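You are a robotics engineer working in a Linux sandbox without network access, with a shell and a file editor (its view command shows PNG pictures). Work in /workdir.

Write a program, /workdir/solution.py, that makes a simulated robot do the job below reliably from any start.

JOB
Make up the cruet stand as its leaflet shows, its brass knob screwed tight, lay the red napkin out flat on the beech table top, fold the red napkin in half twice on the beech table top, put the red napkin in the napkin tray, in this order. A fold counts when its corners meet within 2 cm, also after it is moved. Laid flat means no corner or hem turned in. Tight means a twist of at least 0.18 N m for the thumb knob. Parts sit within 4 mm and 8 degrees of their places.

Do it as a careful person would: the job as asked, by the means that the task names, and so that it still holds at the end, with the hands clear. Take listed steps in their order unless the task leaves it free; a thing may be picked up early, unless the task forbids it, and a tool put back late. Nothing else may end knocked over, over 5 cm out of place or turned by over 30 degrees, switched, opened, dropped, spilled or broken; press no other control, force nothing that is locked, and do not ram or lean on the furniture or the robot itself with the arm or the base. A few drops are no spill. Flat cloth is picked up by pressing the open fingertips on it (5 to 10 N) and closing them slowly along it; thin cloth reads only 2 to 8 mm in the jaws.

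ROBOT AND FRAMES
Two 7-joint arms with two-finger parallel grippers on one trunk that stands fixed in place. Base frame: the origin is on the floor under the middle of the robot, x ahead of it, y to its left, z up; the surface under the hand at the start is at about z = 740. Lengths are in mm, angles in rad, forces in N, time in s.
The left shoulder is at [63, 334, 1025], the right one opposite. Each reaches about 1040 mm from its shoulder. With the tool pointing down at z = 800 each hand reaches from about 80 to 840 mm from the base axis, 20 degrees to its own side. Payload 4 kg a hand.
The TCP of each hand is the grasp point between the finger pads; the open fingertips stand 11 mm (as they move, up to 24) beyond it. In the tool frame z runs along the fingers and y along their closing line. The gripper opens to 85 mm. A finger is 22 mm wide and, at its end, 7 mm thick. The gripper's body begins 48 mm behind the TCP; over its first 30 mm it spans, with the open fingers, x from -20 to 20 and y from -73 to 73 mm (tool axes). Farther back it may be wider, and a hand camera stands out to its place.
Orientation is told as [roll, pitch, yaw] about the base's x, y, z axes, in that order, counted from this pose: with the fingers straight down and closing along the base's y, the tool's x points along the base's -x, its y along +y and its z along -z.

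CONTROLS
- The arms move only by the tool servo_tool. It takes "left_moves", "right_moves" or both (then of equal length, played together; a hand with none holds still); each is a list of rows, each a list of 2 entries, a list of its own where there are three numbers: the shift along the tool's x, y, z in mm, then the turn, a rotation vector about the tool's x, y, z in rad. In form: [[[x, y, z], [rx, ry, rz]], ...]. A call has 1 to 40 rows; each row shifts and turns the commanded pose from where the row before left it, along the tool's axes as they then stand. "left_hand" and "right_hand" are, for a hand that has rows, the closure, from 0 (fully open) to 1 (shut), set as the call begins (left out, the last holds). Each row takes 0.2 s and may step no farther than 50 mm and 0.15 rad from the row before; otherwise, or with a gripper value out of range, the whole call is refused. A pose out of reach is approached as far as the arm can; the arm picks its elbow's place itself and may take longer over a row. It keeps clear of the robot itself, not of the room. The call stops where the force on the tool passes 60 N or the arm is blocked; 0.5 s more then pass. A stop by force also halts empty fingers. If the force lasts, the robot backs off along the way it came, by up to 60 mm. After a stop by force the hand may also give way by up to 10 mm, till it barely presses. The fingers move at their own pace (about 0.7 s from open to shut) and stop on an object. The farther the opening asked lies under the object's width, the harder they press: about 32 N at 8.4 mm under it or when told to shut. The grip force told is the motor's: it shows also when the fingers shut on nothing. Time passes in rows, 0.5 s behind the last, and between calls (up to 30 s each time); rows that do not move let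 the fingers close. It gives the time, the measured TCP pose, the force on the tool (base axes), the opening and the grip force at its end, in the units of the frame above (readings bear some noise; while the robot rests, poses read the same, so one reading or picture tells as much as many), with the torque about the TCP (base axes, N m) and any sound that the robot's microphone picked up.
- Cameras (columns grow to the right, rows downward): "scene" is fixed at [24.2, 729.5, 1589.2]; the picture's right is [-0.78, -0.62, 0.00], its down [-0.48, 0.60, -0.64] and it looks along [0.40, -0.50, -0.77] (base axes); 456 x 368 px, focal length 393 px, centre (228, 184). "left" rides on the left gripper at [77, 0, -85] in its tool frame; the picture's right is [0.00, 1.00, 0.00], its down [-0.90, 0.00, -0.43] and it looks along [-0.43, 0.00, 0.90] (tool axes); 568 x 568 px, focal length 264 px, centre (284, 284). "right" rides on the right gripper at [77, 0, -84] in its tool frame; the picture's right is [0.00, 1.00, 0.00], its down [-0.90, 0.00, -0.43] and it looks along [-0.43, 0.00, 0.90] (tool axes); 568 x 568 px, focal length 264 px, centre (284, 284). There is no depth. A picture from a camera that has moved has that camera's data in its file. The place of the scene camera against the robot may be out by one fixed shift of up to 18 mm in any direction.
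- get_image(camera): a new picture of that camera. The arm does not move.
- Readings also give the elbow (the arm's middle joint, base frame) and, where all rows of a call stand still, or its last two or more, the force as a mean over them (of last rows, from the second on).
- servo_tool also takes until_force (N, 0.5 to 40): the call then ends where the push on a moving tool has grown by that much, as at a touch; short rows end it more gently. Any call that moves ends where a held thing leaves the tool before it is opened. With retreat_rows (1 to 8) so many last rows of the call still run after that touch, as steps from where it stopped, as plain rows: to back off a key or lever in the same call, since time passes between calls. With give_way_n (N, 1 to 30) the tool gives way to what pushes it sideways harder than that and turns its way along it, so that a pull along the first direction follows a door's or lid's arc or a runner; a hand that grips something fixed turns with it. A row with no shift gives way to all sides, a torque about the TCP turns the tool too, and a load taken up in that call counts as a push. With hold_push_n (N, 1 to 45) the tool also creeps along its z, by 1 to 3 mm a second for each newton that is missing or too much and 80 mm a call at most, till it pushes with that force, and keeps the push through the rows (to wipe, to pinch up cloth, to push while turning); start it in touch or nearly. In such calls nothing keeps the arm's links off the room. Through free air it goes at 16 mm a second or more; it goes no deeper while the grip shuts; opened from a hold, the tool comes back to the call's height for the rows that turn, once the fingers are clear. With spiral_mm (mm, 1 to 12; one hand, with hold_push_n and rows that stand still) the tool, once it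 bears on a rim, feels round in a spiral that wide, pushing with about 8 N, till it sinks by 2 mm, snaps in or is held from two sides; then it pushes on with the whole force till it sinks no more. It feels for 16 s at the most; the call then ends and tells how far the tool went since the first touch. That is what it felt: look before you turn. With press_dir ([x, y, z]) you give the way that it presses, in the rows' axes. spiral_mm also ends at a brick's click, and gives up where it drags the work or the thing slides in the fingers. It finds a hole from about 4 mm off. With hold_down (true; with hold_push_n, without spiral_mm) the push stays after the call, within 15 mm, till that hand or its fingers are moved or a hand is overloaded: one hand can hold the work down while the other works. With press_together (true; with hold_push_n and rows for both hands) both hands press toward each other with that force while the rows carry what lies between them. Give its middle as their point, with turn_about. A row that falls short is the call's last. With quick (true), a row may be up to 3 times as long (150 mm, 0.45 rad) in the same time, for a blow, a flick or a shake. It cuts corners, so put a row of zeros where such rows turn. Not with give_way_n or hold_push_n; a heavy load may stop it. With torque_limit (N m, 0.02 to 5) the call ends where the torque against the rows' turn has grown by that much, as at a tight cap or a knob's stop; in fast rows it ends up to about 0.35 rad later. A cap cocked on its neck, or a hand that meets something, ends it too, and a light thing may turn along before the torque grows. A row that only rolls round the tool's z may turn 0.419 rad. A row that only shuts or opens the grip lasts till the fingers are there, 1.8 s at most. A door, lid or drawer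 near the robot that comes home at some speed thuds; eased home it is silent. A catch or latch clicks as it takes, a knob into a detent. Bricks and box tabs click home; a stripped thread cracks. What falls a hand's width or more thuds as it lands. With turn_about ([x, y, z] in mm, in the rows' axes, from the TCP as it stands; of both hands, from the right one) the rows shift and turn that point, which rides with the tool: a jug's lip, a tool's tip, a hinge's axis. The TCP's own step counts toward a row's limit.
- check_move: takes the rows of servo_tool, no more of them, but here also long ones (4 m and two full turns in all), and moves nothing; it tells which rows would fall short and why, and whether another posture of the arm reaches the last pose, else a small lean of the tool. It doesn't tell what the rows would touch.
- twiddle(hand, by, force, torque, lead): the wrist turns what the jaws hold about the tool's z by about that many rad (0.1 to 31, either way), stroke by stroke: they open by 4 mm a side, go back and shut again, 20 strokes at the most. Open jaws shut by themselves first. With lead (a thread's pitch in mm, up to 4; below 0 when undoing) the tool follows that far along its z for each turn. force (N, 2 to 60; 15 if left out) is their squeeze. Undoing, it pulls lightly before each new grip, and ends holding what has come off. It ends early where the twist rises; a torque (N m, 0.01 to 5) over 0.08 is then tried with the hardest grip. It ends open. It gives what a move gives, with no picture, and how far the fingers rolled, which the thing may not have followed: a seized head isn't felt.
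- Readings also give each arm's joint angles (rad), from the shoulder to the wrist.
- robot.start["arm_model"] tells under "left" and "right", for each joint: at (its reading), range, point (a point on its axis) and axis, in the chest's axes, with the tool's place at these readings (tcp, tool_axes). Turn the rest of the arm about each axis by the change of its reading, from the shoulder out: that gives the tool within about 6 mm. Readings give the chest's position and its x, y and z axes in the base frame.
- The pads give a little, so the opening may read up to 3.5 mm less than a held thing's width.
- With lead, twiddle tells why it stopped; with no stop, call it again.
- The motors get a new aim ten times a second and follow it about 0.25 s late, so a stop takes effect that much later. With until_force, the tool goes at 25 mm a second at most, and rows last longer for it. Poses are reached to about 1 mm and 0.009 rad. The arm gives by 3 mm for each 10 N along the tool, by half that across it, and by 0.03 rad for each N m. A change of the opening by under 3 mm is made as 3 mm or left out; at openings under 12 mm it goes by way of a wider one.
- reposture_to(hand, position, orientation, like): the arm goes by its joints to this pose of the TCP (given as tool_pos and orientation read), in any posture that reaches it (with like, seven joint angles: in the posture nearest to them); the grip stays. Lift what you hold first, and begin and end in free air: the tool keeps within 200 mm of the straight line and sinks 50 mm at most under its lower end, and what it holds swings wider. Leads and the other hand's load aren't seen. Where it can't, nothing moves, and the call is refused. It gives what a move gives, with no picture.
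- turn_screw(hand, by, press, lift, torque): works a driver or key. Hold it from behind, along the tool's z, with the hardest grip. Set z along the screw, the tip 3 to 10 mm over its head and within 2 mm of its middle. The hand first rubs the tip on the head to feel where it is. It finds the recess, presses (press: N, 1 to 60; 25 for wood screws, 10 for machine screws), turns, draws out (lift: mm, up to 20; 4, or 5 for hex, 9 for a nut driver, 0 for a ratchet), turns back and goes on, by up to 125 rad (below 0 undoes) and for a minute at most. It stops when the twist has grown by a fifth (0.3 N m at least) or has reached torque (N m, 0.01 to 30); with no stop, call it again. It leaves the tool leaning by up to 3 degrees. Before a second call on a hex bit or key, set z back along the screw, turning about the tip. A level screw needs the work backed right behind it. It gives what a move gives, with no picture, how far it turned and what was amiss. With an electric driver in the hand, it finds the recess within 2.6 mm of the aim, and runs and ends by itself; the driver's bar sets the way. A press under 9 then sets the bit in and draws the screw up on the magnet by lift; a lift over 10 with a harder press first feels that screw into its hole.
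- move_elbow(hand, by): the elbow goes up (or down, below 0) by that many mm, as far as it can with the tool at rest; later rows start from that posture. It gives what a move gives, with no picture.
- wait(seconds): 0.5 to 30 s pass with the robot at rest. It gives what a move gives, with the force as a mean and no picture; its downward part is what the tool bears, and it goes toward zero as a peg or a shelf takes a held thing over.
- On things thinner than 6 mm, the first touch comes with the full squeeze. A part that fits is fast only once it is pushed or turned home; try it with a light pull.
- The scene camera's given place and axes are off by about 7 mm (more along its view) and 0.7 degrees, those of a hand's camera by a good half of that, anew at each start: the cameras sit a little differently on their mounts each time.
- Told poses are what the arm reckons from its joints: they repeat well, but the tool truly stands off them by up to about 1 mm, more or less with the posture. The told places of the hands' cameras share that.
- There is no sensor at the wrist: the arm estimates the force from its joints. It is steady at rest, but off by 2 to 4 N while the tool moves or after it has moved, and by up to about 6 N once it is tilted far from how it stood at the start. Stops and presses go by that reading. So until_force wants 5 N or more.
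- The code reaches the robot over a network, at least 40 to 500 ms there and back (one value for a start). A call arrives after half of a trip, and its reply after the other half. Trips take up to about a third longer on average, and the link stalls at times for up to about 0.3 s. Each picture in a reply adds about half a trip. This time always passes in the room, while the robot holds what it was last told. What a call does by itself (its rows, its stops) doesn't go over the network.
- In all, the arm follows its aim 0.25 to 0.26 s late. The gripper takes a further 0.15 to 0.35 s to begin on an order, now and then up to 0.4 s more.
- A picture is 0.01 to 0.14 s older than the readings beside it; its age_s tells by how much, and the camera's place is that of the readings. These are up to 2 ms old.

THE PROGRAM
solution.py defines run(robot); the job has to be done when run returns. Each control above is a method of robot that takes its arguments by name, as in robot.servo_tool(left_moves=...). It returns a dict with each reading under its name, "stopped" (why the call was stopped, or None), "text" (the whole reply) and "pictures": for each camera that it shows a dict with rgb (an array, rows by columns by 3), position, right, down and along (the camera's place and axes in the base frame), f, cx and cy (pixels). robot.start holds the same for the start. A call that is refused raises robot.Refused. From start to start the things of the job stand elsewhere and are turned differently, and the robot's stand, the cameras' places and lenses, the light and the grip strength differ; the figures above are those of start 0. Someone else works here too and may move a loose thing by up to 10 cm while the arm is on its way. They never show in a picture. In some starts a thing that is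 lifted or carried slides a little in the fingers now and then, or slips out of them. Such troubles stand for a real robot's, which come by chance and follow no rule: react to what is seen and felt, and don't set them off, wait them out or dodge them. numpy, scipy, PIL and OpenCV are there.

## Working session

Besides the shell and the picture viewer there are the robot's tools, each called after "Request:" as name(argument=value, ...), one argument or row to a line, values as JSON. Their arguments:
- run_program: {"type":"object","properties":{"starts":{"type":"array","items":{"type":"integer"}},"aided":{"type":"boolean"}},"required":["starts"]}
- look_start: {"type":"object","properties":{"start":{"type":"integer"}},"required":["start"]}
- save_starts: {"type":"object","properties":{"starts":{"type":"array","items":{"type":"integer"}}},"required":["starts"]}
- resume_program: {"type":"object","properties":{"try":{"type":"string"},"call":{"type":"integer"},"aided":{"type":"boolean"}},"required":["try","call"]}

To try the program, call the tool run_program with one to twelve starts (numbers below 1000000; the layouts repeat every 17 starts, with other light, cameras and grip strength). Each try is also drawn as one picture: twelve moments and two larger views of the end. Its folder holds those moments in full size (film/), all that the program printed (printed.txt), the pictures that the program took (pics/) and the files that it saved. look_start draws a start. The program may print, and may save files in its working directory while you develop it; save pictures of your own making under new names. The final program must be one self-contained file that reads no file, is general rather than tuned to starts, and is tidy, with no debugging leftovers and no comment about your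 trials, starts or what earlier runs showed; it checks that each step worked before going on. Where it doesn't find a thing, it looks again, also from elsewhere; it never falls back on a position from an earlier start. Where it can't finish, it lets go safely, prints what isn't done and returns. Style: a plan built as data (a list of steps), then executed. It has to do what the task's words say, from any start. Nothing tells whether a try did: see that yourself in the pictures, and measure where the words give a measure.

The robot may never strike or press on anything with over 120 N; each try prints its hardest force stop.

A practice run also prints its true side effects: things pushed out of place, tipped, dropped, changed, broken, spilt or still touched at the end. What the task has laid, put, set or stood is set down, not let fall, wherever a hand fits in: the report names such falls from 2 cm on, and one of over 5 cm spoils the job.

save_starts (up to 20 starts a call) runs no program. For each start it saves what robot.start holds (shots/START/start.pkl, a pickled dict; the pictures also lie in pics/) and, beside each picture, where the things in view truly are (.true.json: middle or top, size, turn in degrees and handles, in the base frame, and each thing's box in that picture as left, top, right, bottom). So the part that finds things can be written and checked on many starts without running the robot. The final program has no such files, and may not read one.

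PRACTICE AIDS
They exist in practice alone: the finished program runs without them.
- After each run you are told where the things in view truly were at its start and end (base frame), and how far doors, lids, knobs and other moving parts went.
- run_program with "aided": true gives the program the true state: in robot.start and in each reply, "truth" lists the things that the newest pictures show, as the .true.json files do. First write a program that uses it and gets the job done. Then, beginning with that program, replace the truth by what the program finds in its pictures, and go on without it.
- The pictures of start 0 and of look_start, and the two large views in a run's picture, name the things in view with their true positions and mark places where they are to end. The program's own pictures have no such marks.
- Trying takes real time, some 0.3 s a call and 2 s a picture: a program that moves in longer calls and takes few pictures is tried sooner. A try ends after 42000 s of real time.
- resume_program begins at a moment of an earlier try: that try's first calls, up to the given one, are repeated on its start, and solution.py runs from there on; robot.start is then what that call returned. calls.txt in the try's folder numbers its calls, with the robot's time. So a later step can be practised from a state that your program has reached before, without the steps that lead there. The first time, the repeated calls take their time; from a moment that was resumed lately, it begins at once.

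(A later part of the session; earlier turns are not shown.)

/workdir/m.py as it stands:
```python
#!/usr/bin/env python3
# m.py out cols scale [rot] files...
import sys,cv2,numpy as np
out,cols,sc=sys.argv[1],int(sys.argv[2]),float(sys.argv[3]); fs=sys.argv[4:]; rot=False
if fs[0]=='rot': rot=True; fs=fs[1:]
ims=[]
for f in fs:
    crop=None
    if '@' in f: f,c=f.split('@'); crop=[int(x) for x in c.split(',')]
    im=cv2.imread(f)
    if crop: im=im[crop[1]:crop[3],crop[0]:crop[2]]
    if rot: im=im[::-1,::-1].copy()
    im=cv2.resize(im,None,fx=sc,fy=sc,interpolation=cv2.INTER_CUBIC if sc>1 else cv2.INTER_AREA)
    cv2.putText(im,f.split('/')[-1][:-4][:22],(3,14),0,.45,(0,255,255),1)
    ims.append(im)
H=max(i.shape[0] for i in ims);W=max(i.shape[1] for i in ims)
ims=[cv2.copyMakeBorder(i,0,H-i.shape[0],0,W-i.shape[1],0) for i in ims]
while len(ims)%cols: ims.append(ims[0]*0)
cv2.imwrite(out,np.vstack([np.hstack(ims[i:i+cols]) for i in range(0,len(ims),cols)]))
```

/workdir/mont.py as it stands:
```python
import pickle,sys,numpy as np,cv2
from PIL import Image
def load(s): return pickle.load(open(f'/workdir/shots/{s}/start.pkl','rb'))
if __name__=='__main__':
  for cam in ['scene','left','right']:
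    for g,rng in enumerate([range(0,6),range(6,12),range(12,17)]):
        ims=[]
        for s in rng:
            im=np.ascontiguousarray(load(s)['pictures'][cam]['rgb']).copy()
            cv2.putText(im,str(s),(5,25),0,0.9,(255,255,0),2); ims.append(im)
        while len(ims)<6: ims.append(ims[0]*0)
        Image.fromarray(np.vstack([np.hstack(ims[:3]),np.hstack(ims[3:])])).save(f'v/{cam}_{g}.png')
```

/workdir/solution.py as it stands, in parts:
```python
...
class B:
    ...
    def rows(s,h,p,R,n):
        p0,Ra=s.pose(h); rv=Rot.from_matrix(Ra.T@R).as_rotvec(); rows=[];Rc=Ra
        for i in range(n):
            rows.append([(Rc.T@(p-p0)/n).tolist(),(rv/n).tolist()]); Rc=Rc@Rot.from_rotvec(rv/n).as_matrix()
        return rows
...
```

View /workdir/v/a.png

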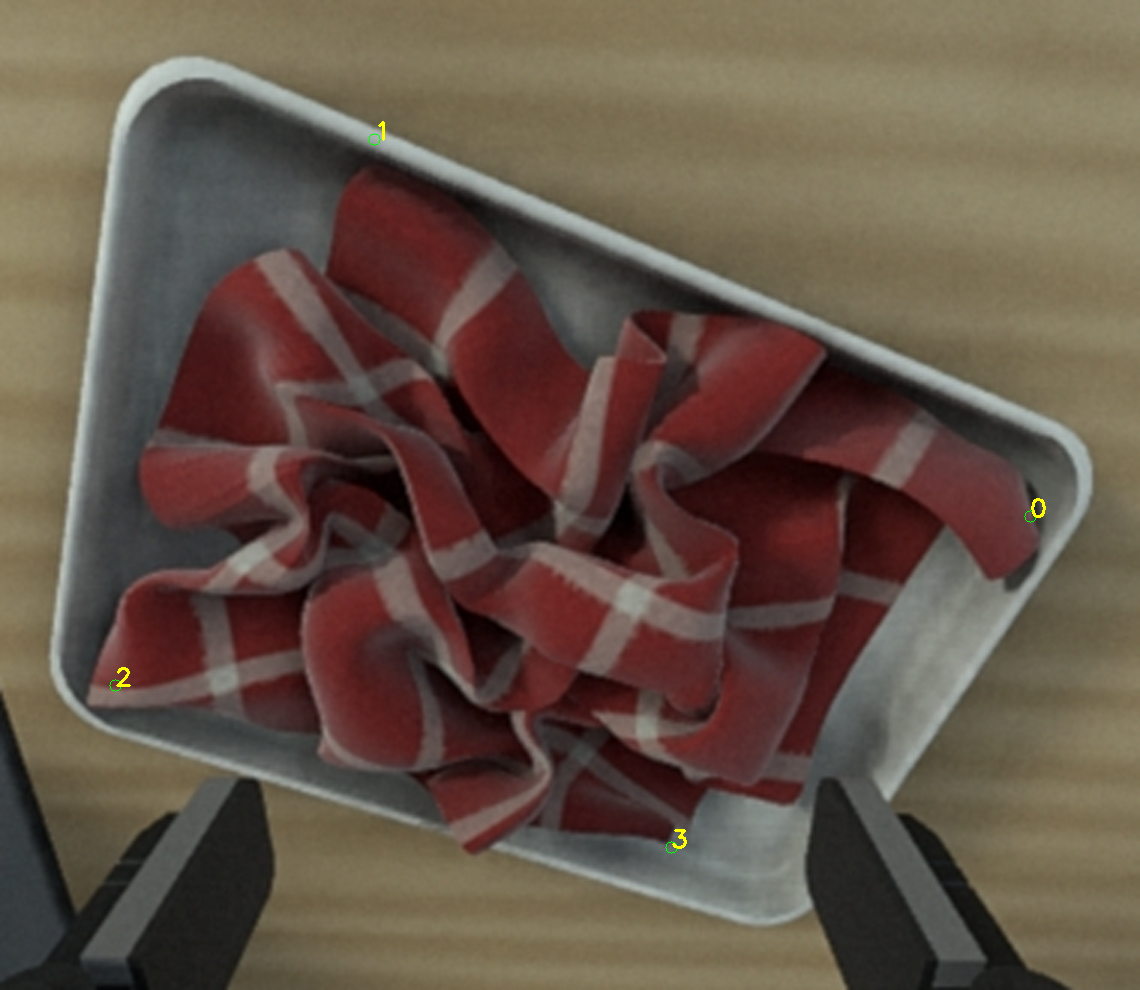

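Request:
run_program(
  starts=[0],
  aided=true,
)

```text
start 0: the program ran to its end; ended at 32 s after 26 calls; force stops 0; side effects: none; picture: runs/004_start0/film.png
truly, at the start (base frame, mm): cruet stand middle [625.0, 358.0, 803.0], turned -108.0 degrees; handle post middle [487.0, 543.0, 796.0], turned -90.0 degrees; salt shaker middle [344.0, 370.0, 778.0], turned -42.0 degrees; pepper shaker middle [376.0, 288.0, 778.0], turned 62.0 degrees; sesame oil cruet middle [481.0, 378.0, 784.0], turned -110.0 degrees; rice vinegar cruet middle [376.0, 443.0, 784.0], turned -11.0 degrees; thumb knob middle [441.0, 585.0, 751.0], turned -153.0 degrees; red napkin middle [765.0, -213.0, 770.0], its own corners [[749.0, -84.0, 759.0], [663.0, -251.0, 756.0], [801.0, -341.0, 757.0], [862.0, -172.0, 757.0]], 32% lying open; beech table top top [648.0, 100.0, 740.0], turned -90.0 degrees; napkin tray top [458.0, -220.0, 745.0], turned -90.0 degrees; napkin tray middle [458.0, -220.0, 754.0], turned -90.0 degrees; peg board middle [457.0, 543.0, 755.0], turned -90.0 degrees; leaflet middle [848.0, 332.0, 873.0], turned -89.0 degrees
truly, at the end (base frame, mm): cruet stand middle [625.0, 358.0, 803.0], turned -108.0 degrees; handle post middle [487.0, 543.0, 796.0], turned -90.0 degrees; salt shaker middle [344.0, 370.0, 778.0], turned -42.0 degrees; pepper shaker middle [376.0, 288.0, 778.0], turned 62.0 degrees; sesame oil cruet middle [481.0, 378.0, 784.0], turned -110.0 degrees; rice vinegar cruet middle [376.0, 443.0, 784.0], turned -11.0 degrees; thumb knob middle [441.0, 585.0, 751.0], turned -153.0 degrees; red napkin middle [771.0, -221.0, 770.0], its own corners [[746.0, -93.0, 759.0], [671.0, -265.0, 757.0], [815.0, -347.0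, 757.0], [865.0, -174.0, 757.0]], 32% lying open; beech table top top [648.0, 100.0, 740.0], turned -90.0 degrees; napkin tray top [458.0, -220.0, 745.0], turned -90.0 degrees; peg board middle [457.0, 543.0, 755.0], turned -90.0 degrees; leaflet middle [848.0, 332.0, 873.0], turned -89.0 degrees
e commanded pose is now the measured one'}
servo_tool right [493.5, -20.2, 1199.1] [0.003, -0.005, 0.028] F[1.6, -0.3, 0.4] w0.0 g25.1 left [452.9, 266.7, 1005.7] [-0.269, -1.325, -1.231] F[-1.1, 2.0, 0.7] w85.1 g0.0 None 21.4 3.5 {'right hand out of reach, approached as far as the arm can': 'row 16 (row 16: joint 6 at its end (1 is at the shoulder); short by 11.0 mm and 0.017 rad)'}
wait right [493.5, -20.1, 1198.8] [0.003, -0.005, 0.028] F[1.7, -0.2, 0.6] w0.0 g24.9 None 23.2 1.2 {}
  pic left [[746.0, -93.0, 759.0], [671.0, -265.0, 757.0], [815.0, -347.0, 757.0], [865.0, -174.0, 757.0]] 0.32 801.0
servo_tool right [492.0, -18.2, 1201.7] [0.009, -0.014, 0.093] F[-1.1, -1.0, 0.2] w0.0 g25.0 None 24.6 0.8 {'right hand out of reach, approached as far as the arm can': 'row 1 (row 1: joint 6 at its end (1 is at the shoulder); short by 4.0 mm and 0.052 rad)'}
  pic left [[746.0, -93.0, 759.0], [671.0, -265.0, 757.0], [815.0, -347.0, 757.0], [865.0, -174.0, 757.0]] 0.32 801.0
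servo_tool right [489.5, -16.8, 1202.8] [0.009, -0.012, 0.229] F[0.8, 0.4, 0.4] w0.0 g25.0 None 26.2 1.0 {'right hand out of reach, approached as far as the arm can': 'row 2 (row 2: joint 6 at its end (1 is at the shoulder); short by 6.0 mm and 0.14 rad)'}
  pic left [[746.0, -93.0, 759.0], [671.0, -265.0, 757.0], [815.0, -347.0, 757.0], [865.0, -174.0, 757.0]] 0.32 801.0
servo_tool right [488.0, -14.2, 1209.9] [0.009, -0.03, 0.492] F[-0.6, 0.6, 0.4] w0.0 g25.1 None 28.0 1.1 {'right hand out of reach, approached as far as the arm can': 'row 3 (row 3: joint 6, 7 at its end (1 is at the shoulder); short by 2.0 mm and 0.14 rad)'}
  pic left [[746.0, -93.0, 759.0], [671.0, -265.0, 757.0], [815.0, -347.0, 757.0], [865.0, -174.0, 757.0]] 0.32 801.0
servo_tool right [486.3, -14.2, 1211.0] [0.007, -0.042, 0.642] F[-0.7, -1.6, 0.2] w0.0 g25.4 None 29.9 1.1 {'right hand out of reach, approached as far as the arm can': 'row 2 (row 2: joint 6, 7 at its end (1 is at the shoulder); short by 3.0 mm and 0.122 rad)'}
  pic left [[746.0, -93.0, 759.0], [671.0, -265.0, 757.0], [815.0, -347.0, 757.0], [865.0, -174.0, 757.0]] 0.32 801.0
servo_tool right [485.4, -14.0, 1209.6] [0.005, -0.044, 0.714] F[1.0, -0.6, -0.7] w0.0 g25.7 None 31.6 1.0 {'right hand out of reach, approached as far as the arm can': 'row 1 (row 1: joint 6, 7 at its end (1 is at the shoulder); short by 2.0 mm and 0.07 rad)'}
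  pic left [[746.0, -93.0, 759.0], [671.0, -265.0, 757.0], [815.0, -347.0, 757.0], [865.0, -174.0, 757.0]] 0.32 801.0
```

```bash
cd /workdir; head -14 runs/004_start0/printed.txt | cut -c1-420; python3 - <<'E'
from mont import load
import numpy as np
for s in [0,1,5,9,13]:
    st=load(s); print(st['left_joint angles'],st['right_joint angles'],st['left_elbow'],st['right_elbow'])
E
```

```text
servo_tool left [502.2, 375.1, 1092.5] [0.0, -0.002, -0.002] F[0.0, 0.0, 0.0] w85.1 g0.0 None 1.4 0.7 {}
servo_tool left [501.6, 374.6, 1092.5] [0.0, -0.002, -0.002] F[-0.1, 0.0, 0.1] w85.1 g0.0 None 2.3 0.5 {}
servo_tool left [500.8, 375.4, 1092.6] [0.0, -0.002, -0.002] F[-0.1, -0.2, 0.3] w85.1 g0.1 None 3.3 0.5 {}
servo_tool left [500.8, 375.3, 1092.7] [0.0, -0.002, -0.002] F[-0.1, -0.2, 0.3] w85.1 g0.0 None 4.3 0.6 {}
servo_tool left [500.8, 375.3, 1092.6] [0.0, -0.002, -0.002] F[-0.1, -0.3, 0.2] w85.1 g0.0 None 5.2 0.6 {}
servo_tool left [500.1, 374.6, 1092.9] [0.0, -0.002, -0.002] F[-0.1, -0.2, 0.5] w85.1 g0.2 None 6.2 0.7 {}
servo_tool right [681.4, -244.9, 829.6] [0.002, 0.002, 0.354] F[-1.9, -2.3, 0.2] w38.0 g0.0 None 8.7 1.4 {}
  pic right [[749.0, -84.0, 759.0], [663.0, -251.0, 756.0], [801.0, -341.0, 757.0], [862.0, -172.0, 757.0]] 0.32 801.0
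servo_tool right [681.7, -244.2, 798.5] [0.0, 0.002, 0.354] F[-0.2, -0.9, 2.1] w38.0 g0.0 stopped in row 2 (right hand): the force on the tool changed by as much as was asked; the commanded pose now lies on the row's line, as far along as the tool got 11.6 2.8 {'stopped in row 2 (right hand)': "the force on the tool changed by as much as was asked; the commanded pose now lies on the row's line, as far along as the to
  pic right [[749.0, -84.0, 759.0], [664.0, -251.0, 756.0], [802.0, -341.0, 756.0], [862.0, -172.0, 756.0]] 0.32 801.0
servo_tool right [682.3, -244.3, 799.8] [-0.002, 0.002, 0.354] F[-0.5, -0.6, 6.4] w0.0 g22.2 None 14.8 3.9 {}
  pic right [[746.0, -93.0, 759.0], [671.0, -265.0, 756.0], [815.0, -347.0, 756.0], [865.0, -174.0, 756.0]] 0.32 801.0
servo_tool right [670.6, -240.5, 847.9] [-0.002, 0.0, 0.361] F[0.3, -1.3, -1.4] w0.0 g25.4 stopped in row 3 (right hand): the held thing left the tool; the commanded pose is now the measured one 16.4 2.0 {'stopped in row 3 (right hand)': 'the held thing left the tool; the commanded pose is now the measured one'}
servo_tool right [493.5, -20.2, 1199.1] [0.003, -0.005, 0.028] F[1.6, -0.3, 0.4] w0.0 g25.1 left [452.9, 266.7, 1005.7] [-0.269, -1.325, -1.231] F[-1.1, 2.0, 0.7] w85.1 g0.0 None 21.4 3.5 {'right hand out of reach, approached as far as the arm can': 'row 16 (row 16: joint 6 at its end (1 is at the shoulder); short by 11.0 mm and 0.017 rad)'}
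[0.588, 0.449, 1.122, 1.354, -0.401, 1.58, -2.653] [0.103, 0.372, -0.593, 1.407, 0.208, 1.426, 2.447] [221.1, 233.1, 1400.8] [210.0, -321.1, 1417.9]
[-0.41, 0.695, -1.227, 1.492, 0.656, 1.414, 2.299] [-0.112, 0.546, -0.787, 1.309, 0.38, 1.44, 2.492] [299.1, 445.0, 1351.9] [272.0, -361.0, 1387.0]
[-0.333, 0.529, -0.967, 1.433, 0.435, 1.403, 2.501] [0.007, 0.379, -0.684, 1.496, 0.243, 1.351, 2.431] [254.0, 406.2, 1390.9] [212.0, -336.0, 1417.0]
[0.042, 0.538, -0.576, 1.302, 0.288, 1.384, 2.538] [-0.49, 0.541, -1.169, 1.421, 0.496, 1.499, 2.482] [272.9, 327.0, 1387.8] [242.0, -438.0, 1388.1]
[0.232, 0.529, 0.867, 1.342, -0.398, 1.447, -2.529] [0.377, 0.394, -0.311, 1.227, 0.117, 1.538, 2.471] [272.1, 287.0, 1385.9] [211.0, -276.0, 1414.0]
```

```bash
mkdir -p /workdir/src; cd /workdir; cat > src/a_core.py <<'E'
"""Cruet stand and napkin: assemble the stand, then spread, fold and stow the napkin."""
import itertools

import cv2
import numpy as np
from scipy import ndimage, optimize
from scipy.spatial.transform import Rotation

HANDS = ("left", "right")
UP = np.array([0.0, 0.0, 1.0])
TOOL_DOWN = np.diag([-1.0, 1.0, -1.0])
STILL = [[0.0, 0.0, 0.0], [0.0, 0.0, 0.0]]
FULL_OPENING = 85.0


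class Failed(Exception):
    """A step did not work out; the plan may try it again."""


# ---------------------------------------------------------------- geometry

def unit(v):
    v = np.asarray(v, float)
    return v / max(np.linalg.norm(v), 1e-9)


def turn(rotvec):
    return Rotation.from_rotvec(rotvec).as_matrix()


def rotvec_of(matrix):
    return Rotation.from_matrix(matrix).as_rotvec()


def wrap(angle):
    return (angle + np.pi) % (2 * np.pi) - np.pi


def heading(angle):
    return np.array([np.cos(angle), np.sin(angle), 0.0])


def bearing(v):
    return float(np.arctan2(v[1], v[0]))


def at(xy, z):
    return np.array([xy[0], xy[1], z], float)


def apart(a, b):
    return float(np.hypot(a[0] - b[0], a[1] - b[1]))


def down(yaw=0.0, lean=0.0, toward=None):
    """Tool axes: fingers down, camera trailing behind heading `yaw`, tips leaning `toward` a heading."""
    toward = yaw if toward is None else toward
    return turn(np.cross(heading(toward), UP) * lean) @ turn(UP * yaw) @ TOOL_DOWN


def tip_reach(opening):
    """How far the fingertips stand beyond the TCP at this opening."""
    return float(np.interp(opening, [0, 20, 36, 50, 65, 85], [24.0, 23.8, 22.5, 20.5, 17.5, 11.0]))


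# ---------------------------------------------------------------- arm model

class Arm:
    """Kinematics of one arm, to foresee what it reaches and how its wrist winds up."""

    def __init__(self, model, chest):
        self.zero = np.array(model["at"])
        self.limit = np.array(model["range"])
        self.points = np.array(model["point"]) + chest
        self.axes = np.array([unit(a) for a in model["axis"]])
        self.tcp = np.array(model["tcp"]) + chest
        self.tool = Rotation.from_matrix(np.array(model["tool_axes"]).T).as_matrix()
        self.shoulder = self.points[1]

    def forward(self, q):
        spins = turn(self.axes * (q - self.zero)[:, None])
        rot, shift, points, axes = np.eye(3), np.zeros(3), [], []
        for spin, point, axis in zip(spins, self.points, self.axes):
            points.append(rot @ point + shift)
            axes.append(rot @ axis)
            shift = shift + rot @ (point - spin @ point)
            rot = rot @ spin
        return rot @ self.tcp + shift, rot @ self.tool, np.array(points), np.array(axes)

    def follow(self, q, poses):
        """Joint angles after tracking these poses with an endless last joint, and the worst miss in mm."""
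        q, worst = np.array(q, float), 0.0
        low, high = self.limit[:6, 0] + 0.05, self.limit[:6, 1] - 0.05
        low[3] = 0.25
        for position, axes in poses:
            for _ in range(8):
                p, r, points, joints = self.forward(q)
                error = np.r_[(position - p) / 300, rotvec_of(axes @ r.T)]
                if np.linalg.norm(error) < 0.004:
                    break
                jac = np.vstack([np.cross(joints, p - points).T / 300, joints.T])
                ease = np.r_[np.clip(np.minimum(q[:6] - low, high - q[:6]) / 0.3, 0.15, 1), 1]
                step = ease * (jac.T @ np.linalg.solve(jac * ease @ jac.T + 2e-3 * np.eye(6), error))
                q += step / max(1.0, np.abs(step).max() / 0.4)
                q[:6] = np.clip(q[:6], low, high)
            worst = max(worst, 300 * np.linalg.norm(error))
        return q, worst

    def stretch(self, position, axes):
        """Share of the arm's length that it takes to put the wrist behind this pose."""
        hand = np.linalg.norm(self.tcp - self.points[5])
        length = np.linalg.norm(self.points[3] - self.points[1]) + np.linalg.norm(self.points[5] - self.points[3])
        return np.linalg.norm(position - hand * axes[:, 2] - self.shoulder) / length


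# ---------------------------------------------------------------- motion

def glide(start, end, count, spin=0):
    """Poses on the straight way from one pose to another, with `spin` more full turns of the wrist."""
    swing = rotvec_of(start[1].T @ end[1])
    return [(start[0] + (end[0] - start[0]) * t, start[1] @ turn(swing * t) @ turn(UP * 2 * np.pi * spin * t))
            for t in np.arange(1, count + 1) / count]


def rows_needed(start, end, step, spin=0, swing=0.14):
    twist = rotvec_of(start[1].T @ end[1])
    angle = np.hypot(np.linalg.norm(twist[:2]), twist[2] + 2 * np.pi * spin)
    if spin:
        angle += np.linalg.norm(twist[:2])
    return int(max(1, np.ceil(np.linalg.norm(end[0] - start[0]) / step), np.ceil(angle / swing)))


class Body:
    """The robot's two hands: readings, the poses last commanded, and moves in the base frame."""

    def __init__(self, robot):
        self.robot = robot
        self.now = dict(robot.start)
        chest = np.array(self.now["chest position"], float)
        self.arms = {h: Arm(robot.start["arm_model"][h], chest) for h in HANDS}
        self.aim = {h: self.pose(h) for h in HANDS}

    def pose(self, hand):
        axes = Rotation.from_euler("xyz", self.now[hand + "_orientation"]).as_matrix() @ TOOL_DOWN
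        return np.array(self.now[hand + "_tool_pos"], float), axes

    def width(self, hand):
        return self.now[hand + "_grip_width"]

    def force(self, hand):
        return np.array(self.now[hand + "_wrist_force"], float)

    def joints(self, hand):
        return np.array(self.now[hand + "_joint angles"], float)

    def call(self, control, **arguments):
        reply = getattr(self.robot, control)(**arguments)
        self.now.update(reply)
        return reply

    def play(self, paths, opening=None, **options):
        """Lead the hands through these poses, one a row. Returns why it ended early, or None."""
        for hand, width in (opening or {}).items():
            options[hand + "_hand"] = float(np.clip(1 - width / FULL_OPENING, 0, 1))
        total = len(next(iter(paths.values())))
        for first in range(0, total, 40):
            moves = {}
            for hand, path in paths.items():
                moves[hand + "_moves"] = rows = []
                for position, axes in path[first:first + 40]:
                    p, r = self.aim[hand]
                    rows.append([(r.T @ (position - p)).tolist(), rotvec_of(r.T @ axes).tolist()])
                    self.aim[hand] = (position, axes)
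            reply = self.call("servo_tool", **moves, **options)
            short = next((key for key in reply if "out of reach" in key), None)
            trouble = reply["stopped"] or short
            for hand in paths:
                (p, r), (aim_p, aim_r) = self.pose(hand), self.aim[hand]
                if trouble or np.linalg.norm(p - aim_p) > 2.5 or np.linalg.norm(rotvec_of(r.T @ aim_r)) > 0.025:
                    self.aim[hand] = (p, r)
            if trouble:
                return trouble
        return None

    def foresee(self, hand, poses):
        """Joint angles and worst miss if the hand went through these poses by the short way."""
        way, last = [], self.aim[hand]
        for pose in poses:
            way += glide(last, pose, rows_needed(last, pose, 80, swing=0.35))
            last = pose
        return self.arms[hand].follow(self.joints(hand), way)

    def move(self, goals, step=45.0, swing=0.14, unwind=False, then=(), **options):
        """Move hands straight to {hand: (position, axes)}; with `unwind` the wrist may go the long way round."""
        goals = {h: (np.array(p, float), self.aim[h][1] if r is None else r) for h, (p, r) in goals.items()}
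        spins = dict.fromkeys(goals, 0)
        if unwind:
            for hand, goal in goals.items():
                wrist = [self.foresee(hand, [goal, *then][:n + 1])[0][6] for n in range(len(then) + 1)]
                middle = (max(wrist) + min(wrist)) / 2
                if np.abs(wrist).max() > 2.9 and abs(middle) > np.pi:
                    arm = self.arms[hand]
                    spins[hand] = -int(np.sign(middle) * np.sign(arm.axes[6] @ arm.tool[:, 2]))
        count = max(rows_needed(self.aim[h], g, step, spins[h], swing) for h, g in goals.items())
        return self.play({h: glide(self.aim[h], g, count, spins[h]) for h, g in goals.items()}, **options)

    def go(self, hand, position, axes=None, opening=None, **options):
        opening = None if opening is None else {hand: opening}
        return self.move({hand: (position, axes)}, opening=opening, **options)

    def shift(self, hand, by, **options):
        return self.go(hand, self.aim[hand][0] + np.array(by, float), **options)

    def jaws(self, hand, opening, rows=1, **options):
        return self.play({hand: [self.aim[hand]] * rows}, {hand: opening}, **options)

    def settle(self, hand, position, axes, within=0.6):
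        """Trim the commanded pose till the measured one is where it should be."""
        for _ in range(4):
            p, r = self.pose(hand)
            if np.linalg.norm(position - p) < within and np.linalg.norm(rotvec_of(r.T @ axes)) < 0.008:
                break
            aim_p, aim_r = self.aim[hand]
            self.go(hand, aim_p + 0.8 * (position - p), turn(0.8 * rotvec_of(axes @ r.T)) @ aim_r)
E
cat > src/z_dev.py <<'E'

# ---- development aids
import time as _time, json as _json, pickle as _pickle, os as _os
_call=Body.call
def _logged(self,control,**a):
    t=_time.time(); r=_call(self,control,**a)
    hs=[h for h in HANDS if h+'_moves' in a or a.get('hand')==h]
    if control=='get_image':
        n=[t for t in (r.get('truth') or []) if t['name']=='red napkin']
        if DEV_LOG: print('  pic',a['camera'],*([n[0].get('own_corners'),n[0].get('lies_open')] if n else []))
        return r
    extra={k:str(v)[:150] for k,v in r.items() if not k.startswith(('left_','right_','chest','left joints','right joints','stopped')) and k not in('text','truth','pictures','time_s')}
    if DEV_LOG and 'time_s' in r: print(f"{r['time_s']} {control[:5]}",*[f"{h[0].upper()}{len(a.get(h+'_moves',[]))} {np.round(r[h+'_tool_pos'],1).tolist()} {np.round(r[h+'_orientation'],2).tolist()} q{np.round(r[h+'_joint angles'][3:],1).tolist()} F{np.round(r[h+'_wrist_force']).astype(int).tolist()} w{r[h+'_grip_width']} g{r[h+'_grip_force']}" for h in hs],(r['stopped'] or '')[:75],f'[{_time.time()-t:.0f}s]',extra or '')
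    return r
DEV_LOG=True
Body.call=_logged
_init=Body.__init__
def _init2(self,robot):
    if 'arm_model' not in robot.start:
        robot.start['arm_model']=_pickle.load(open('/workdir/shots/0/start.pkl','rb'))['arm_model']
    if 'left_tool_pos' not in robot.start: robot.start.update(robot.wait(seconds=0.5))
    _init(self,robot)
Body.__init__=_init2
def thing(b,name):
    for t in b.now.get('truth') or []:
        if t['name']==name and 'centre' in t: return t
def pic(b,c): return b.call('get_image',camera=c)['pictures'][c]
E
cat > mk.sh <<'E'
#!/bin/bash
# mk.sh exp.py : dev build
cd /workdir; cat src/[a-y]_*.py src/z_dev.py $1 > solution.py; python3 -m py_compile solution.py
E
chmod +x mk.sh; mkdir -p exp
python3 - <<'E'
import sys; sys.path.insert(0,'src')
from a_core import *
from mont import load
import time
class R: pass
for s in [0,1]:
    r=R(); r.start=load(s); b=Body(r)
    for h in HANDS:
        p,ax,_,_=b.arms[h].forward(b.joints(h)); print(p.round(1),b.pose(h)[0],rotvec_of(ax.T@b.pose(h)[1]).round(3), b.arms[h].stretch(p,ax))
r=R(); r.start=load(0); b=Body(r)
t=time.time();print(b.foresee('left',[(np.array([640,332,930.]),down(0,0.75))]),'real [0.703, 0.614, 1.03, 2.075, -1.827, 0.545, -1.492]',time.time()-t)
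for z in [880,900,930]: print(b.foresee('right',[(np.array([765,-213,z]),down())]),b.arms['right'].stretch(np.array([765,-213,z]),down()))
print(b.foresee('right',[(np.array([480,0,1230]),down())]))
print(b.foresee('right',[(np.array([480,0,1230]),down(1.0,1.0))]))
print(Rotation.from_matrix(down(0,0.75)@TOOL_DOWN).as_euler('xyz'))
E
cat > exp/e1.py <<'E'
def run(robot):
    b=Body(robot); n=thing(b,'red napkin'); c=np.array(n['centre']); C=np.array(n['own_corners'])
    yaw=np.radians(-21); g=C[1]+heading(yaw)*24+heading(yaw+np.pi/2)*8
    b.go('right',at(g,830),down(yaw),opening=40)
    pic(b,'right')
    b.go('right',at(g,760),until_force=6)
    pic(b,'right')
    b.jaws('right',0,rows=3,hold_push_n=6)
    pic(b,'right')
    b.go('right',at(g,950),step=30)
    b.move({'right':([500,-30,1230],down(0.8,1.0)),'left':([500,260,1020],down(-np.pi/2,1.2))},step=30,unwind=True)
    b.call('wait',seconds=1)
    pic(b,'left')
    for k in range(1,5):
        b.go('right',[500,-30,1230],down(0.8-k*0.4,1.0)); pic(b,'left')
    b.go('left',[450,350,1100],down(-np.pi/2,0.6))
    b.go('right',[450,100,1160],down(0,0.6))
    b.go('right',[450,-100,950],down(0,0.3),step=20)
    b.go('right',[450,-80,830],down(0,0.3),step=20)
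    b.go('left',[480,150,1050],down(-np.pi/2,0.0)); pic(b,'left')
E
./mk.sh exp/e1.py
```

```text
[ 502.   375.6 1092.5] [ 502.3  375.  1092.5] [ 0.001 -0.002  0.001] 0.7889801452580436
[ 444.5 -117.4 1064.1] [ 444.6 -117.2 1064.4] [-0.002 -0.    -0.   ] 0.7654485743403149
[502.3 208.1 997.4] [502.1 208.3 997.5] [-0.001  0.001 -0.   ] 0.7359994033427268
[ 516.4 -167.9 1037.7] [ 516.7 -167.5 1038.2] [-0.    -0.002  0.   ] 0.7948332422581056
(array([ 0.31877408,  0.45494041,  0.43686001,  2.06391781, -2.06354753,
        0.2159327 , -1.13998923]), np.float64(0.659645620120425)) real [0.703, 0.614, 1.03, 2.075, -1.827, 0.545, -1.492] 0.002857685089111328
(array([ 0.1280921 ,  1.26887367, -0.40460114,  0.25      ,  0.38789902,
        1.67783791,  2.93208101]), np.float64(21.636379655164117)) 0.9977608205612143
(array([ 0.13729751,  1.2581087 , -0.37764596,  0.25      ,  0.36389933,
        1.72673956,  2.9454822 ]), np.float64(44.78436104396161)) 1.0042186348231408
(array([ 0.15118798,  1.24503621, -0.32483248,  0.25      ,  0.31855836,
        1.80906029,  2.96792365]), np.float64(83.73175177218542)) 1.0151959480552932
(array([ 0.6467604 ,  0.72928406, -0.19786508,  0.25      ,  0.16838526,
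        1.99204   ,  2.45615837]), np.float64(80.78379217062034))
(array([-0.32471619, -0.00945167, -0.6820332 ,  1.73299476, -0.87138597,
        0.72511855,  4.24756666]), np.float64(0.6051114798880821))
[ 0.   -0.75  0.  ]
```

Request:
run_program(
  starts=[0],
  aided=true,
)

```text
start 0: the program ran to its end; ended at 47 s after 25 calls; force stops 0; side effects: tt napkin is still touched; picture: runs/005_start0/film.png
truly, at the start (base frame, mm): cruet stand middle [625.0, 358.0, 803.0], turned -108.0 degrees; handle post middle [487.0, 543.0, 796.0], turned -90.0 degrees; salt shaker middle [344.0, 370.0, 778.0], turned -42.0 degrees; pepper shaker middle [376.0, 288.0, 778.0], turned 62.0 degrees; sesame oil cruet middle [481.0, 378.0, 784.0], turned -110.0 degrees; rice vinegar cruet middle [376.0, 443.0, 784.0], turned -11.0 degrees; thumb knob middle [441.0, 585.0, 751.0], turned -153.0 degrees; red napkin middle [765.0, -213.0, 770.0], its own corners [[749.0, -84.0, 759.0], [663.0, -251.0, 756.0], [801.0, -341.0, 757.0], [862.0, -172.0, 757.0]], 32% lying open; beech table top top [648.0, 100.0, 740.0], turned -90.0 degrees; napkin tray top [458.0, -220.0, 745.0], turned -90.0 degrees; napkin tray middle [458.0, -220.0, 754.0], turned -90.0 degrees; peg board middle [457.0, 543.0, 755.0], turned -90.0 degrees; leaflet middle [848.0, 332.0, 873.0], turned -89.0 degrees
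truly, at the end (base frame, mm): cruet stand middle [625.0, 358.0, 803.0], turned -108.0 degrees; handle post middle [487.0, 543.0, 796.0], turned -90.0 degrees; salt shaker middle [344.0, 370.0, 778.0], turned -42.0 degrees; pepper shaker middle [376.0, 288.0, 778.0], turned 62.0 degrees; sesame oil cruet middle [481.0, 378.0, 784.0], turned -110.0 degrees; rice vinegar cruet middle [376.0, 443.0, 784.0], turned -11.0 degrees; thumb knob middle [441.0, 585.0, 751.0], turned -153.0 degrees; red napkin middle [522.0, 7.0, 1088.0], its own corners [[554.0, 9.0, 948.0], [494.0, -15.0, 1205.0], [542.0, -54.0, 1064.0], [511.0, 42.0, 902.0]], 13% lying open; beech table top top [648.0, 100.0, 740.0], turned -90.0 degrees; napkin tray top [458.0, -220.0, 745.0], turned -90.0 degrees
.0], [502.0, -32.0, 1216.0], [572.0, -33.0, 1080.0], [482.0, 34.0, 913.0]] 0.13
32.8 servo R3 [501.6, -30.6, 1230.5] [0.01, -1.0, 0.39] q[1.8, -1.1, 0.8, -2.5] F[-1, 0, -3] w2.6 g10.7  [21s] 
  pic left [[553.0, 3.0, 959.0], [502.0, -31.0, 1215.0], [565.0, -56.0, 1077.0], [504.0, 30.0, 912.0]] 0.14
35.1 servo R3 [501.6, -31.1, 1230.7] [0.0, -1.0, 0.19] q[1.7, -0.8, 0.7, -2.9] F[0, 0, -1] w2.6 g11.1  [8s] {'right hand out of reach, approached as far as the arm can': "row 2 (row 2: the arm would meet the robot's body; short by 0.0 mm and 0.07 rad)"}
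  pic left [[559.0, -8.0, 959.0], [502.0, -31.0, 1215.0], [554.0, -71.0, 1077.0], [515.0, 27.0, 913.0]] 0.13
36.5 servo R5 [501.4, -30.7, 1230.6] [0.0, -1.0, 0.19] q[1.7, -0.8, 0.7, -2.9] F[0, 0, -1] w2.6 g10.3  [6s] {'right hand out of reach, approached as far as the arm can': "row 1 (row 1: the arm would meet the robot's body; short by 0.0 mm and 0.122 rad)"}
  pic left [[560.0, -9.0, 959.0], [502.0, -31.0, 1215.0], [553.0, -74.0, 1078.0], [518.0, 29.0, 913.0]] 0.13
37.8 servo R8 [501.4, -30.7, 1230.6] [0.0, -1.0, 0.19] q[1.7, -0.8, 0.7, -2.9] F[-1, 0, -1] w2.6 g11.4  [5s] {'right hand out of reach, approached as far as the arm can': "row 1 (row 1: the arm would meet the robot's body; short by 0.0 mm and 0.122 rad)"}
  pic left [[560.0, -8.0, 959.0], [502.0, -31.0, 1215.0], [553.0, -72.0, 1078.0], [519.0, 29.0, 913.0]] 0.13
40.2 servo L5 [449.9, 350.2, 1100.2] [-0.0, -0.6, -1.56] q[1.5, -0.7, 1.7, -0.9] F[1, 1, 0] w85.1 g0.1  [9s] 
41.6 servo R4 [495.2, -14.1, 1222.2] [0.01, -0.95, 0.16] q[1.6, -0.7, 0.8, -3.1] F[-1, -1, 0] w2.6 g10.2  [5s] {'right hand out of reach, approached as far as the arm can': "row 1 (row 1: the arm would meet the robot's body; short by 20.0 mm and 0.052 rad)"}
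42.6 servo R15 [494.9, -13.9, 1221.0] [0.02, -0.95, 0.15] q[1.6, -0.7, 0.8, -3.1] F[0, -2, -1] w2.6 g10.9  [3s] {'right hand out of reach, approached as far as the arm can': "row 1 (row 1: the arm would meet the robot's body; short by 18.0 mm and 0.035 rad)"}
43.6 servo R20 [495.0, -14.0, 1221.1] [0.02, -0.95, 0.15] q[1.6, -0.7, 0.8, -3.1] F[0, -2, -1] w2.6 g10.6  [3s] {'right hand out of reach, approached as far as the arm can': "row 1 (row 1: the arm would meet the robot's body; short by 20.0 mm and 0.035 rad)"}
46.2 servo L5 [480.4, 151.2, 1050.6] [-0.0, 0.0, -1.57] q[1.4, -0.2, 1.4, -1.8] F[0, 1, -1] w85.1 g0.0  [12s] 
  pic left [[554.0, 9.0, 948.0], [494.0, -16.0, 1205.0], [542.0, -54.0, 1064.0], [511.0, 43.0, 902.0]] 0.13
```

```bash
cd /workdir; head -14 runs/005_start0/printed.txt | cut -c1-250; P=runs/005_start0/pics; F=($(ls $P/*.png | grep -v 000_)); python3 m.py v/a.png 3 0.9 ${F[0]} ${F[1]} ${F[2]} ${F[3]} ${F[4]} ${F[5]}
```

```text
2.7 servo R9 [688.4, -252.5, 829.4] [-0.0, 0.0, -0.36] q[1.0, 0.3, 1.2, 2.5] F[-1, 0, -1] w40.3 g0.0  [2s] 
  pic right [[749.0, -84.0, 759.0], [663.0, -251.0, 756.0], [801.0, -341.0, 757.0], [862.0, -172.0, 757.0]] 0.32
6.3 servo R2 [688.6, -252.0, 779.7] [-0.0, 0.0, -0.36] q[1.0, 0.4, 1.1, 2.5] F[-1, 1, 0] w40.3 g0.1 stopped in row 2 (right hand): the force on the tool changed by as much as  [6s] 
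  pic right [[749.0, -84.0, 759.0], [663.0, -252.0, 757.0], [801.0, -341.0, 757.0], [862.0, -172.0, 757.0]] 0.32
12.9 servo R3 [689.9, -251.1, 781.3] [0.0, -0.01, -0.36] q[1.1, 0.4, 1.1, 2.4] F[-1, 1, 6] w3.3 g11.3  [30s] 
  pic right [[748.0, -84.0, 760.0], [673.0, -247.0, 775.0], [800.0, -341.0, 757.0], [861.0, -172.0, 757.0]] 0.31
15.2 servo R6 [687.3, -252.5, 946.5] [-0.0, -0.0, -0.36] q[0.8, 0.3, 1.5, 2.5] F[0, 2, -2] w2.6 g10.4  [10s] 
24.2 servo L40 [500.1, 275.1, 1029.5] [-0.22, -1.06, -1.19] q[1.7, -1.1, 1.7, -0.8] F[0, 1, 1] w85.1 g0.0 R40 [525.6, -59.7, 1193.9] [-0.68, -0.62, 1.66] q[1.8, -0.5, 0.6, -1.8] F[-2, -2, 0] w2.6 g10.3  [39s] 
26.2 servo L6 [500.3, 260.6, 1020.3] [-0.0, -1.2, -1.56] q[1.7, -1.1, 1.8, -0.6] F[-1, 1, 1] w85.1 g0.1 R6 [501.5, -30.9, 1231.0] [0.01, -1.0, 0.79] q[1.8, -0.7, 0.6, -2.3] F[-1, 1, -2] w2.6 g10.5  [7s] 
28.0 wait  [7s] 
  pic left [[540.0, 23.0, 960.0], [502.0, -32.0, 1216.0], [572.0, -33.0, 1080.0], [482.0, 34.0, 913.0]] 0.13
32.8 servo R3 [501.6, -30.6, 1230.5] [0.01, -1.0, 0.39] q[1.8, -1.1, 0.8, -2.5] F[-1, 0, -3] w2.6 g10.7  [21s] 
  pic left [[553.0, 3.0, 959.0], [502.0, -31.0, 1215.0], [565.0, -56.0, 1077.0], [504.0, 30.0, 912.0]] 0.14
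35.1 servo R3 [501.6, -31.1, 1230.7] [0.0, -1.0, 0.19] q[1.7, -0.8, 0.7, -2.9] F[0, 0, -1] w2.6 g11.1  [8s] {'right hand out of reach, approached as far as the arm can': "row 2 (row 2: the arm would meet the robot's body; short by 0.0 mm and 0.07 rad
```

View /workdir/v/a.png

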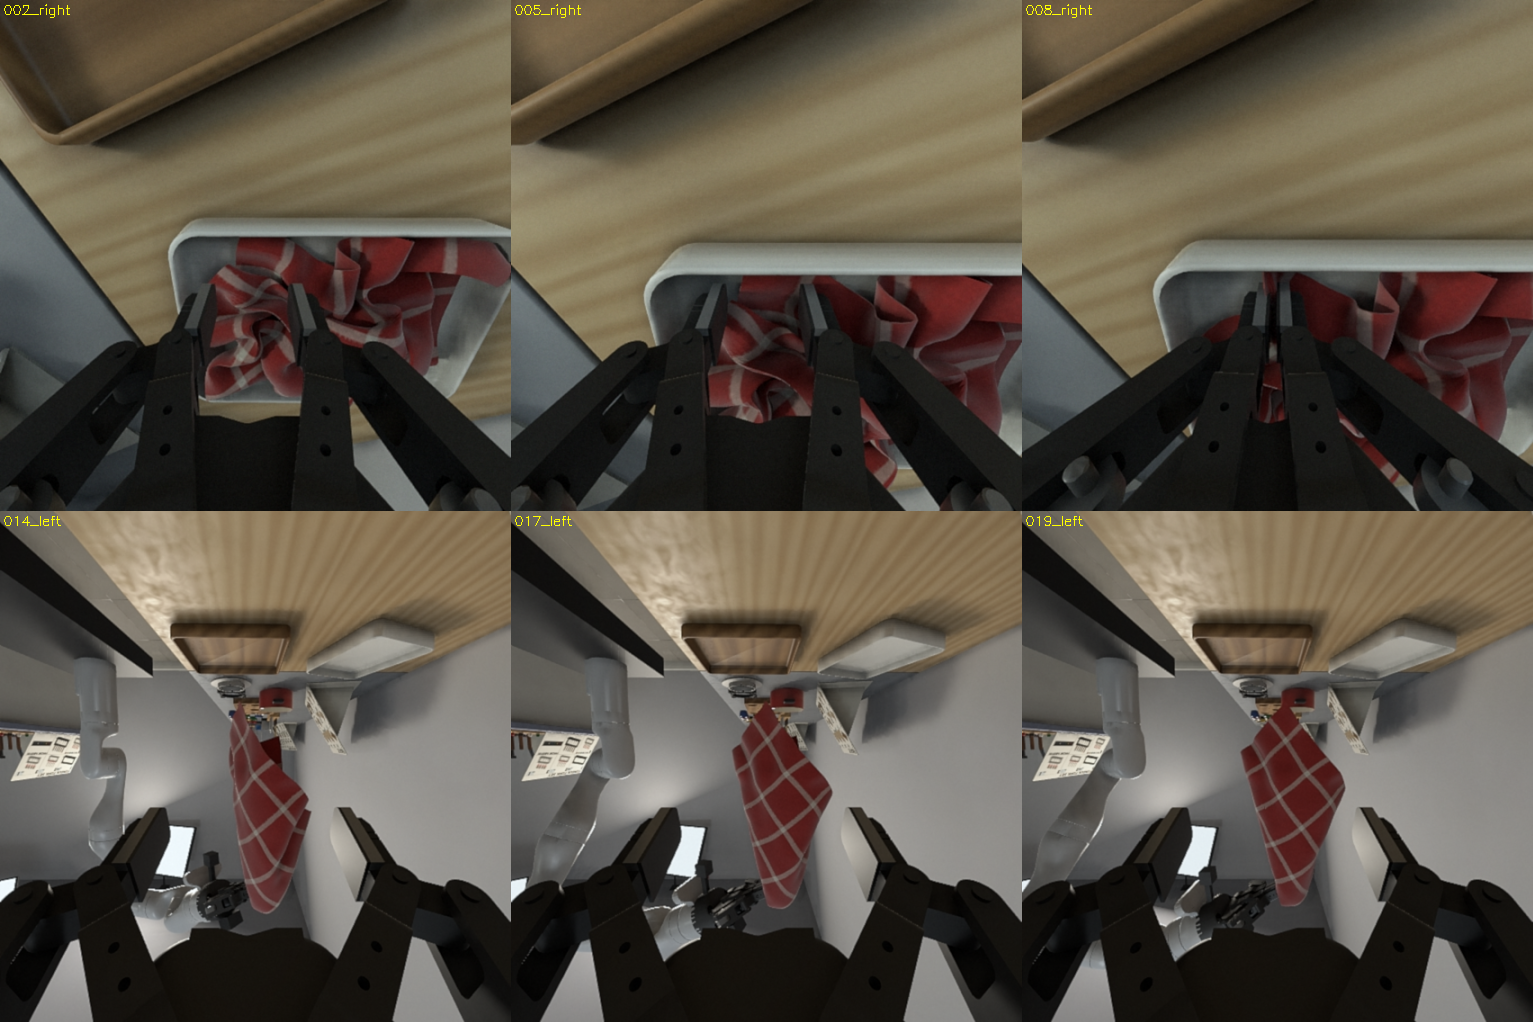

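```bash
cd /workdir; cat > exp/common.py <<'E'
def tab(b):
    for t in b.robot.start.get('truth') or []:
        if t['name']=='beech table top': return np.array(t['top'])
def corners(b): return np.array(thing(b,'red napkin')['own_corners'])
def lean_for(b,h,p,yaw,lim=0.96):
    d=bearing(np.array(p)-b.arms[h].shoulder)
    for l in np.arange(0,0.9,0.05):
        R=down(yaw,l,d)
        if b.arms[h].stretch(np.array(p,float),R)<lim: break
    return R
def best_yaw(b,h,p,yaws):
    return min(yaws,key=lambda y: abs(wrap(b.foresee(h,[(p,down(y))])[0][6])))
def pinch(b,h,xy,yaw,z=740,op=40):
    yaw=best_yaw(b,h,at(xy,z+80),[yaw,yaw+np.pi])
    R=lean_for(b,h,at(xy,z+80),yaw)
    tipp=at(xy,z)
    b.go(h,tipp-R[:,2]*90,R,opening=op,unwind=True)
    b.go(h,tipp-R[:,2]*35,R)
    b.go(h,tipp-R[:,2]*10,until_force=6)
    b.jaws(h,0,rows=3,hold_push_n=6)
    return yaw
E
cat > exp/e2.py <<'E'
def run(robot):
    b=Body(robot); T=tab(b); n=thing(b,'red napkin'); c=np.array(n['centre']); C=corners(b)
    b.go('left',[420,420,1100],down(0))
    h='right'
    g=C[0]+unit(c-C[0])*45
    R=lean_for(b,h,at(g,850),0)
    b.go(h,at(g,850),R,opening=40); b.go(h,at(g,782),until_force=6); b.jaws(h,0)
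    b.go(h,at(g,900),lean_for(b,h,at(g,900),0))
    x0=T[0]-270; y0=T[1]-40
    for k in range(3):
        yaw=bearing(-b.aim[h][1][:,0]); yaw=0 if np.cos(yaw)>0 else np.pi
        b.go(h,[x0+90,y0,1000],down(yaw),step=35,unwind=True)
        b.go(h,[x0+90,y0,1190],down(yaw,0.3,0),step=35)
        pic(b,h); L=1190-corners(b)[:,2].min()
        b.go(h,[x0,y0,740+L],down(yaw,0.1,0),step=25)
        b.go(h,[x0+L*0.35,y0,740+L*0.7],down(yaw),step=20)
        b.go(h,[x0+L-10,y0,775],down(yaw),step=20)
        b.jaws(h,45); b.shift(h,[0,0,70])
        b.go(h,[x0+L/2,y0,1000],down(0),opening=85,unwind=True); pic(b,h)
        C=corners(b); c=np.array(thing(b,'red napkin')['centre'])
        if k==2: break
        i=np.argmin(C[:,0]); d=unit(at(c-C[i],0))
        pinch(b,h,C[i]+d*20,bearing(d)+(np.pi/2 if k==0 else 0))
        b.shift(h,[0,0,100])
E
cat > mk.sh <<'E'
#!/bin/bash
cd /workdir; cat src/[a-y]_*.py src/z_dev.py exp/common.py $1 > solution.py; python3 -m py_compile solution.py
E
./mk.sh exp/e2.py
```

```text
(no output)
```

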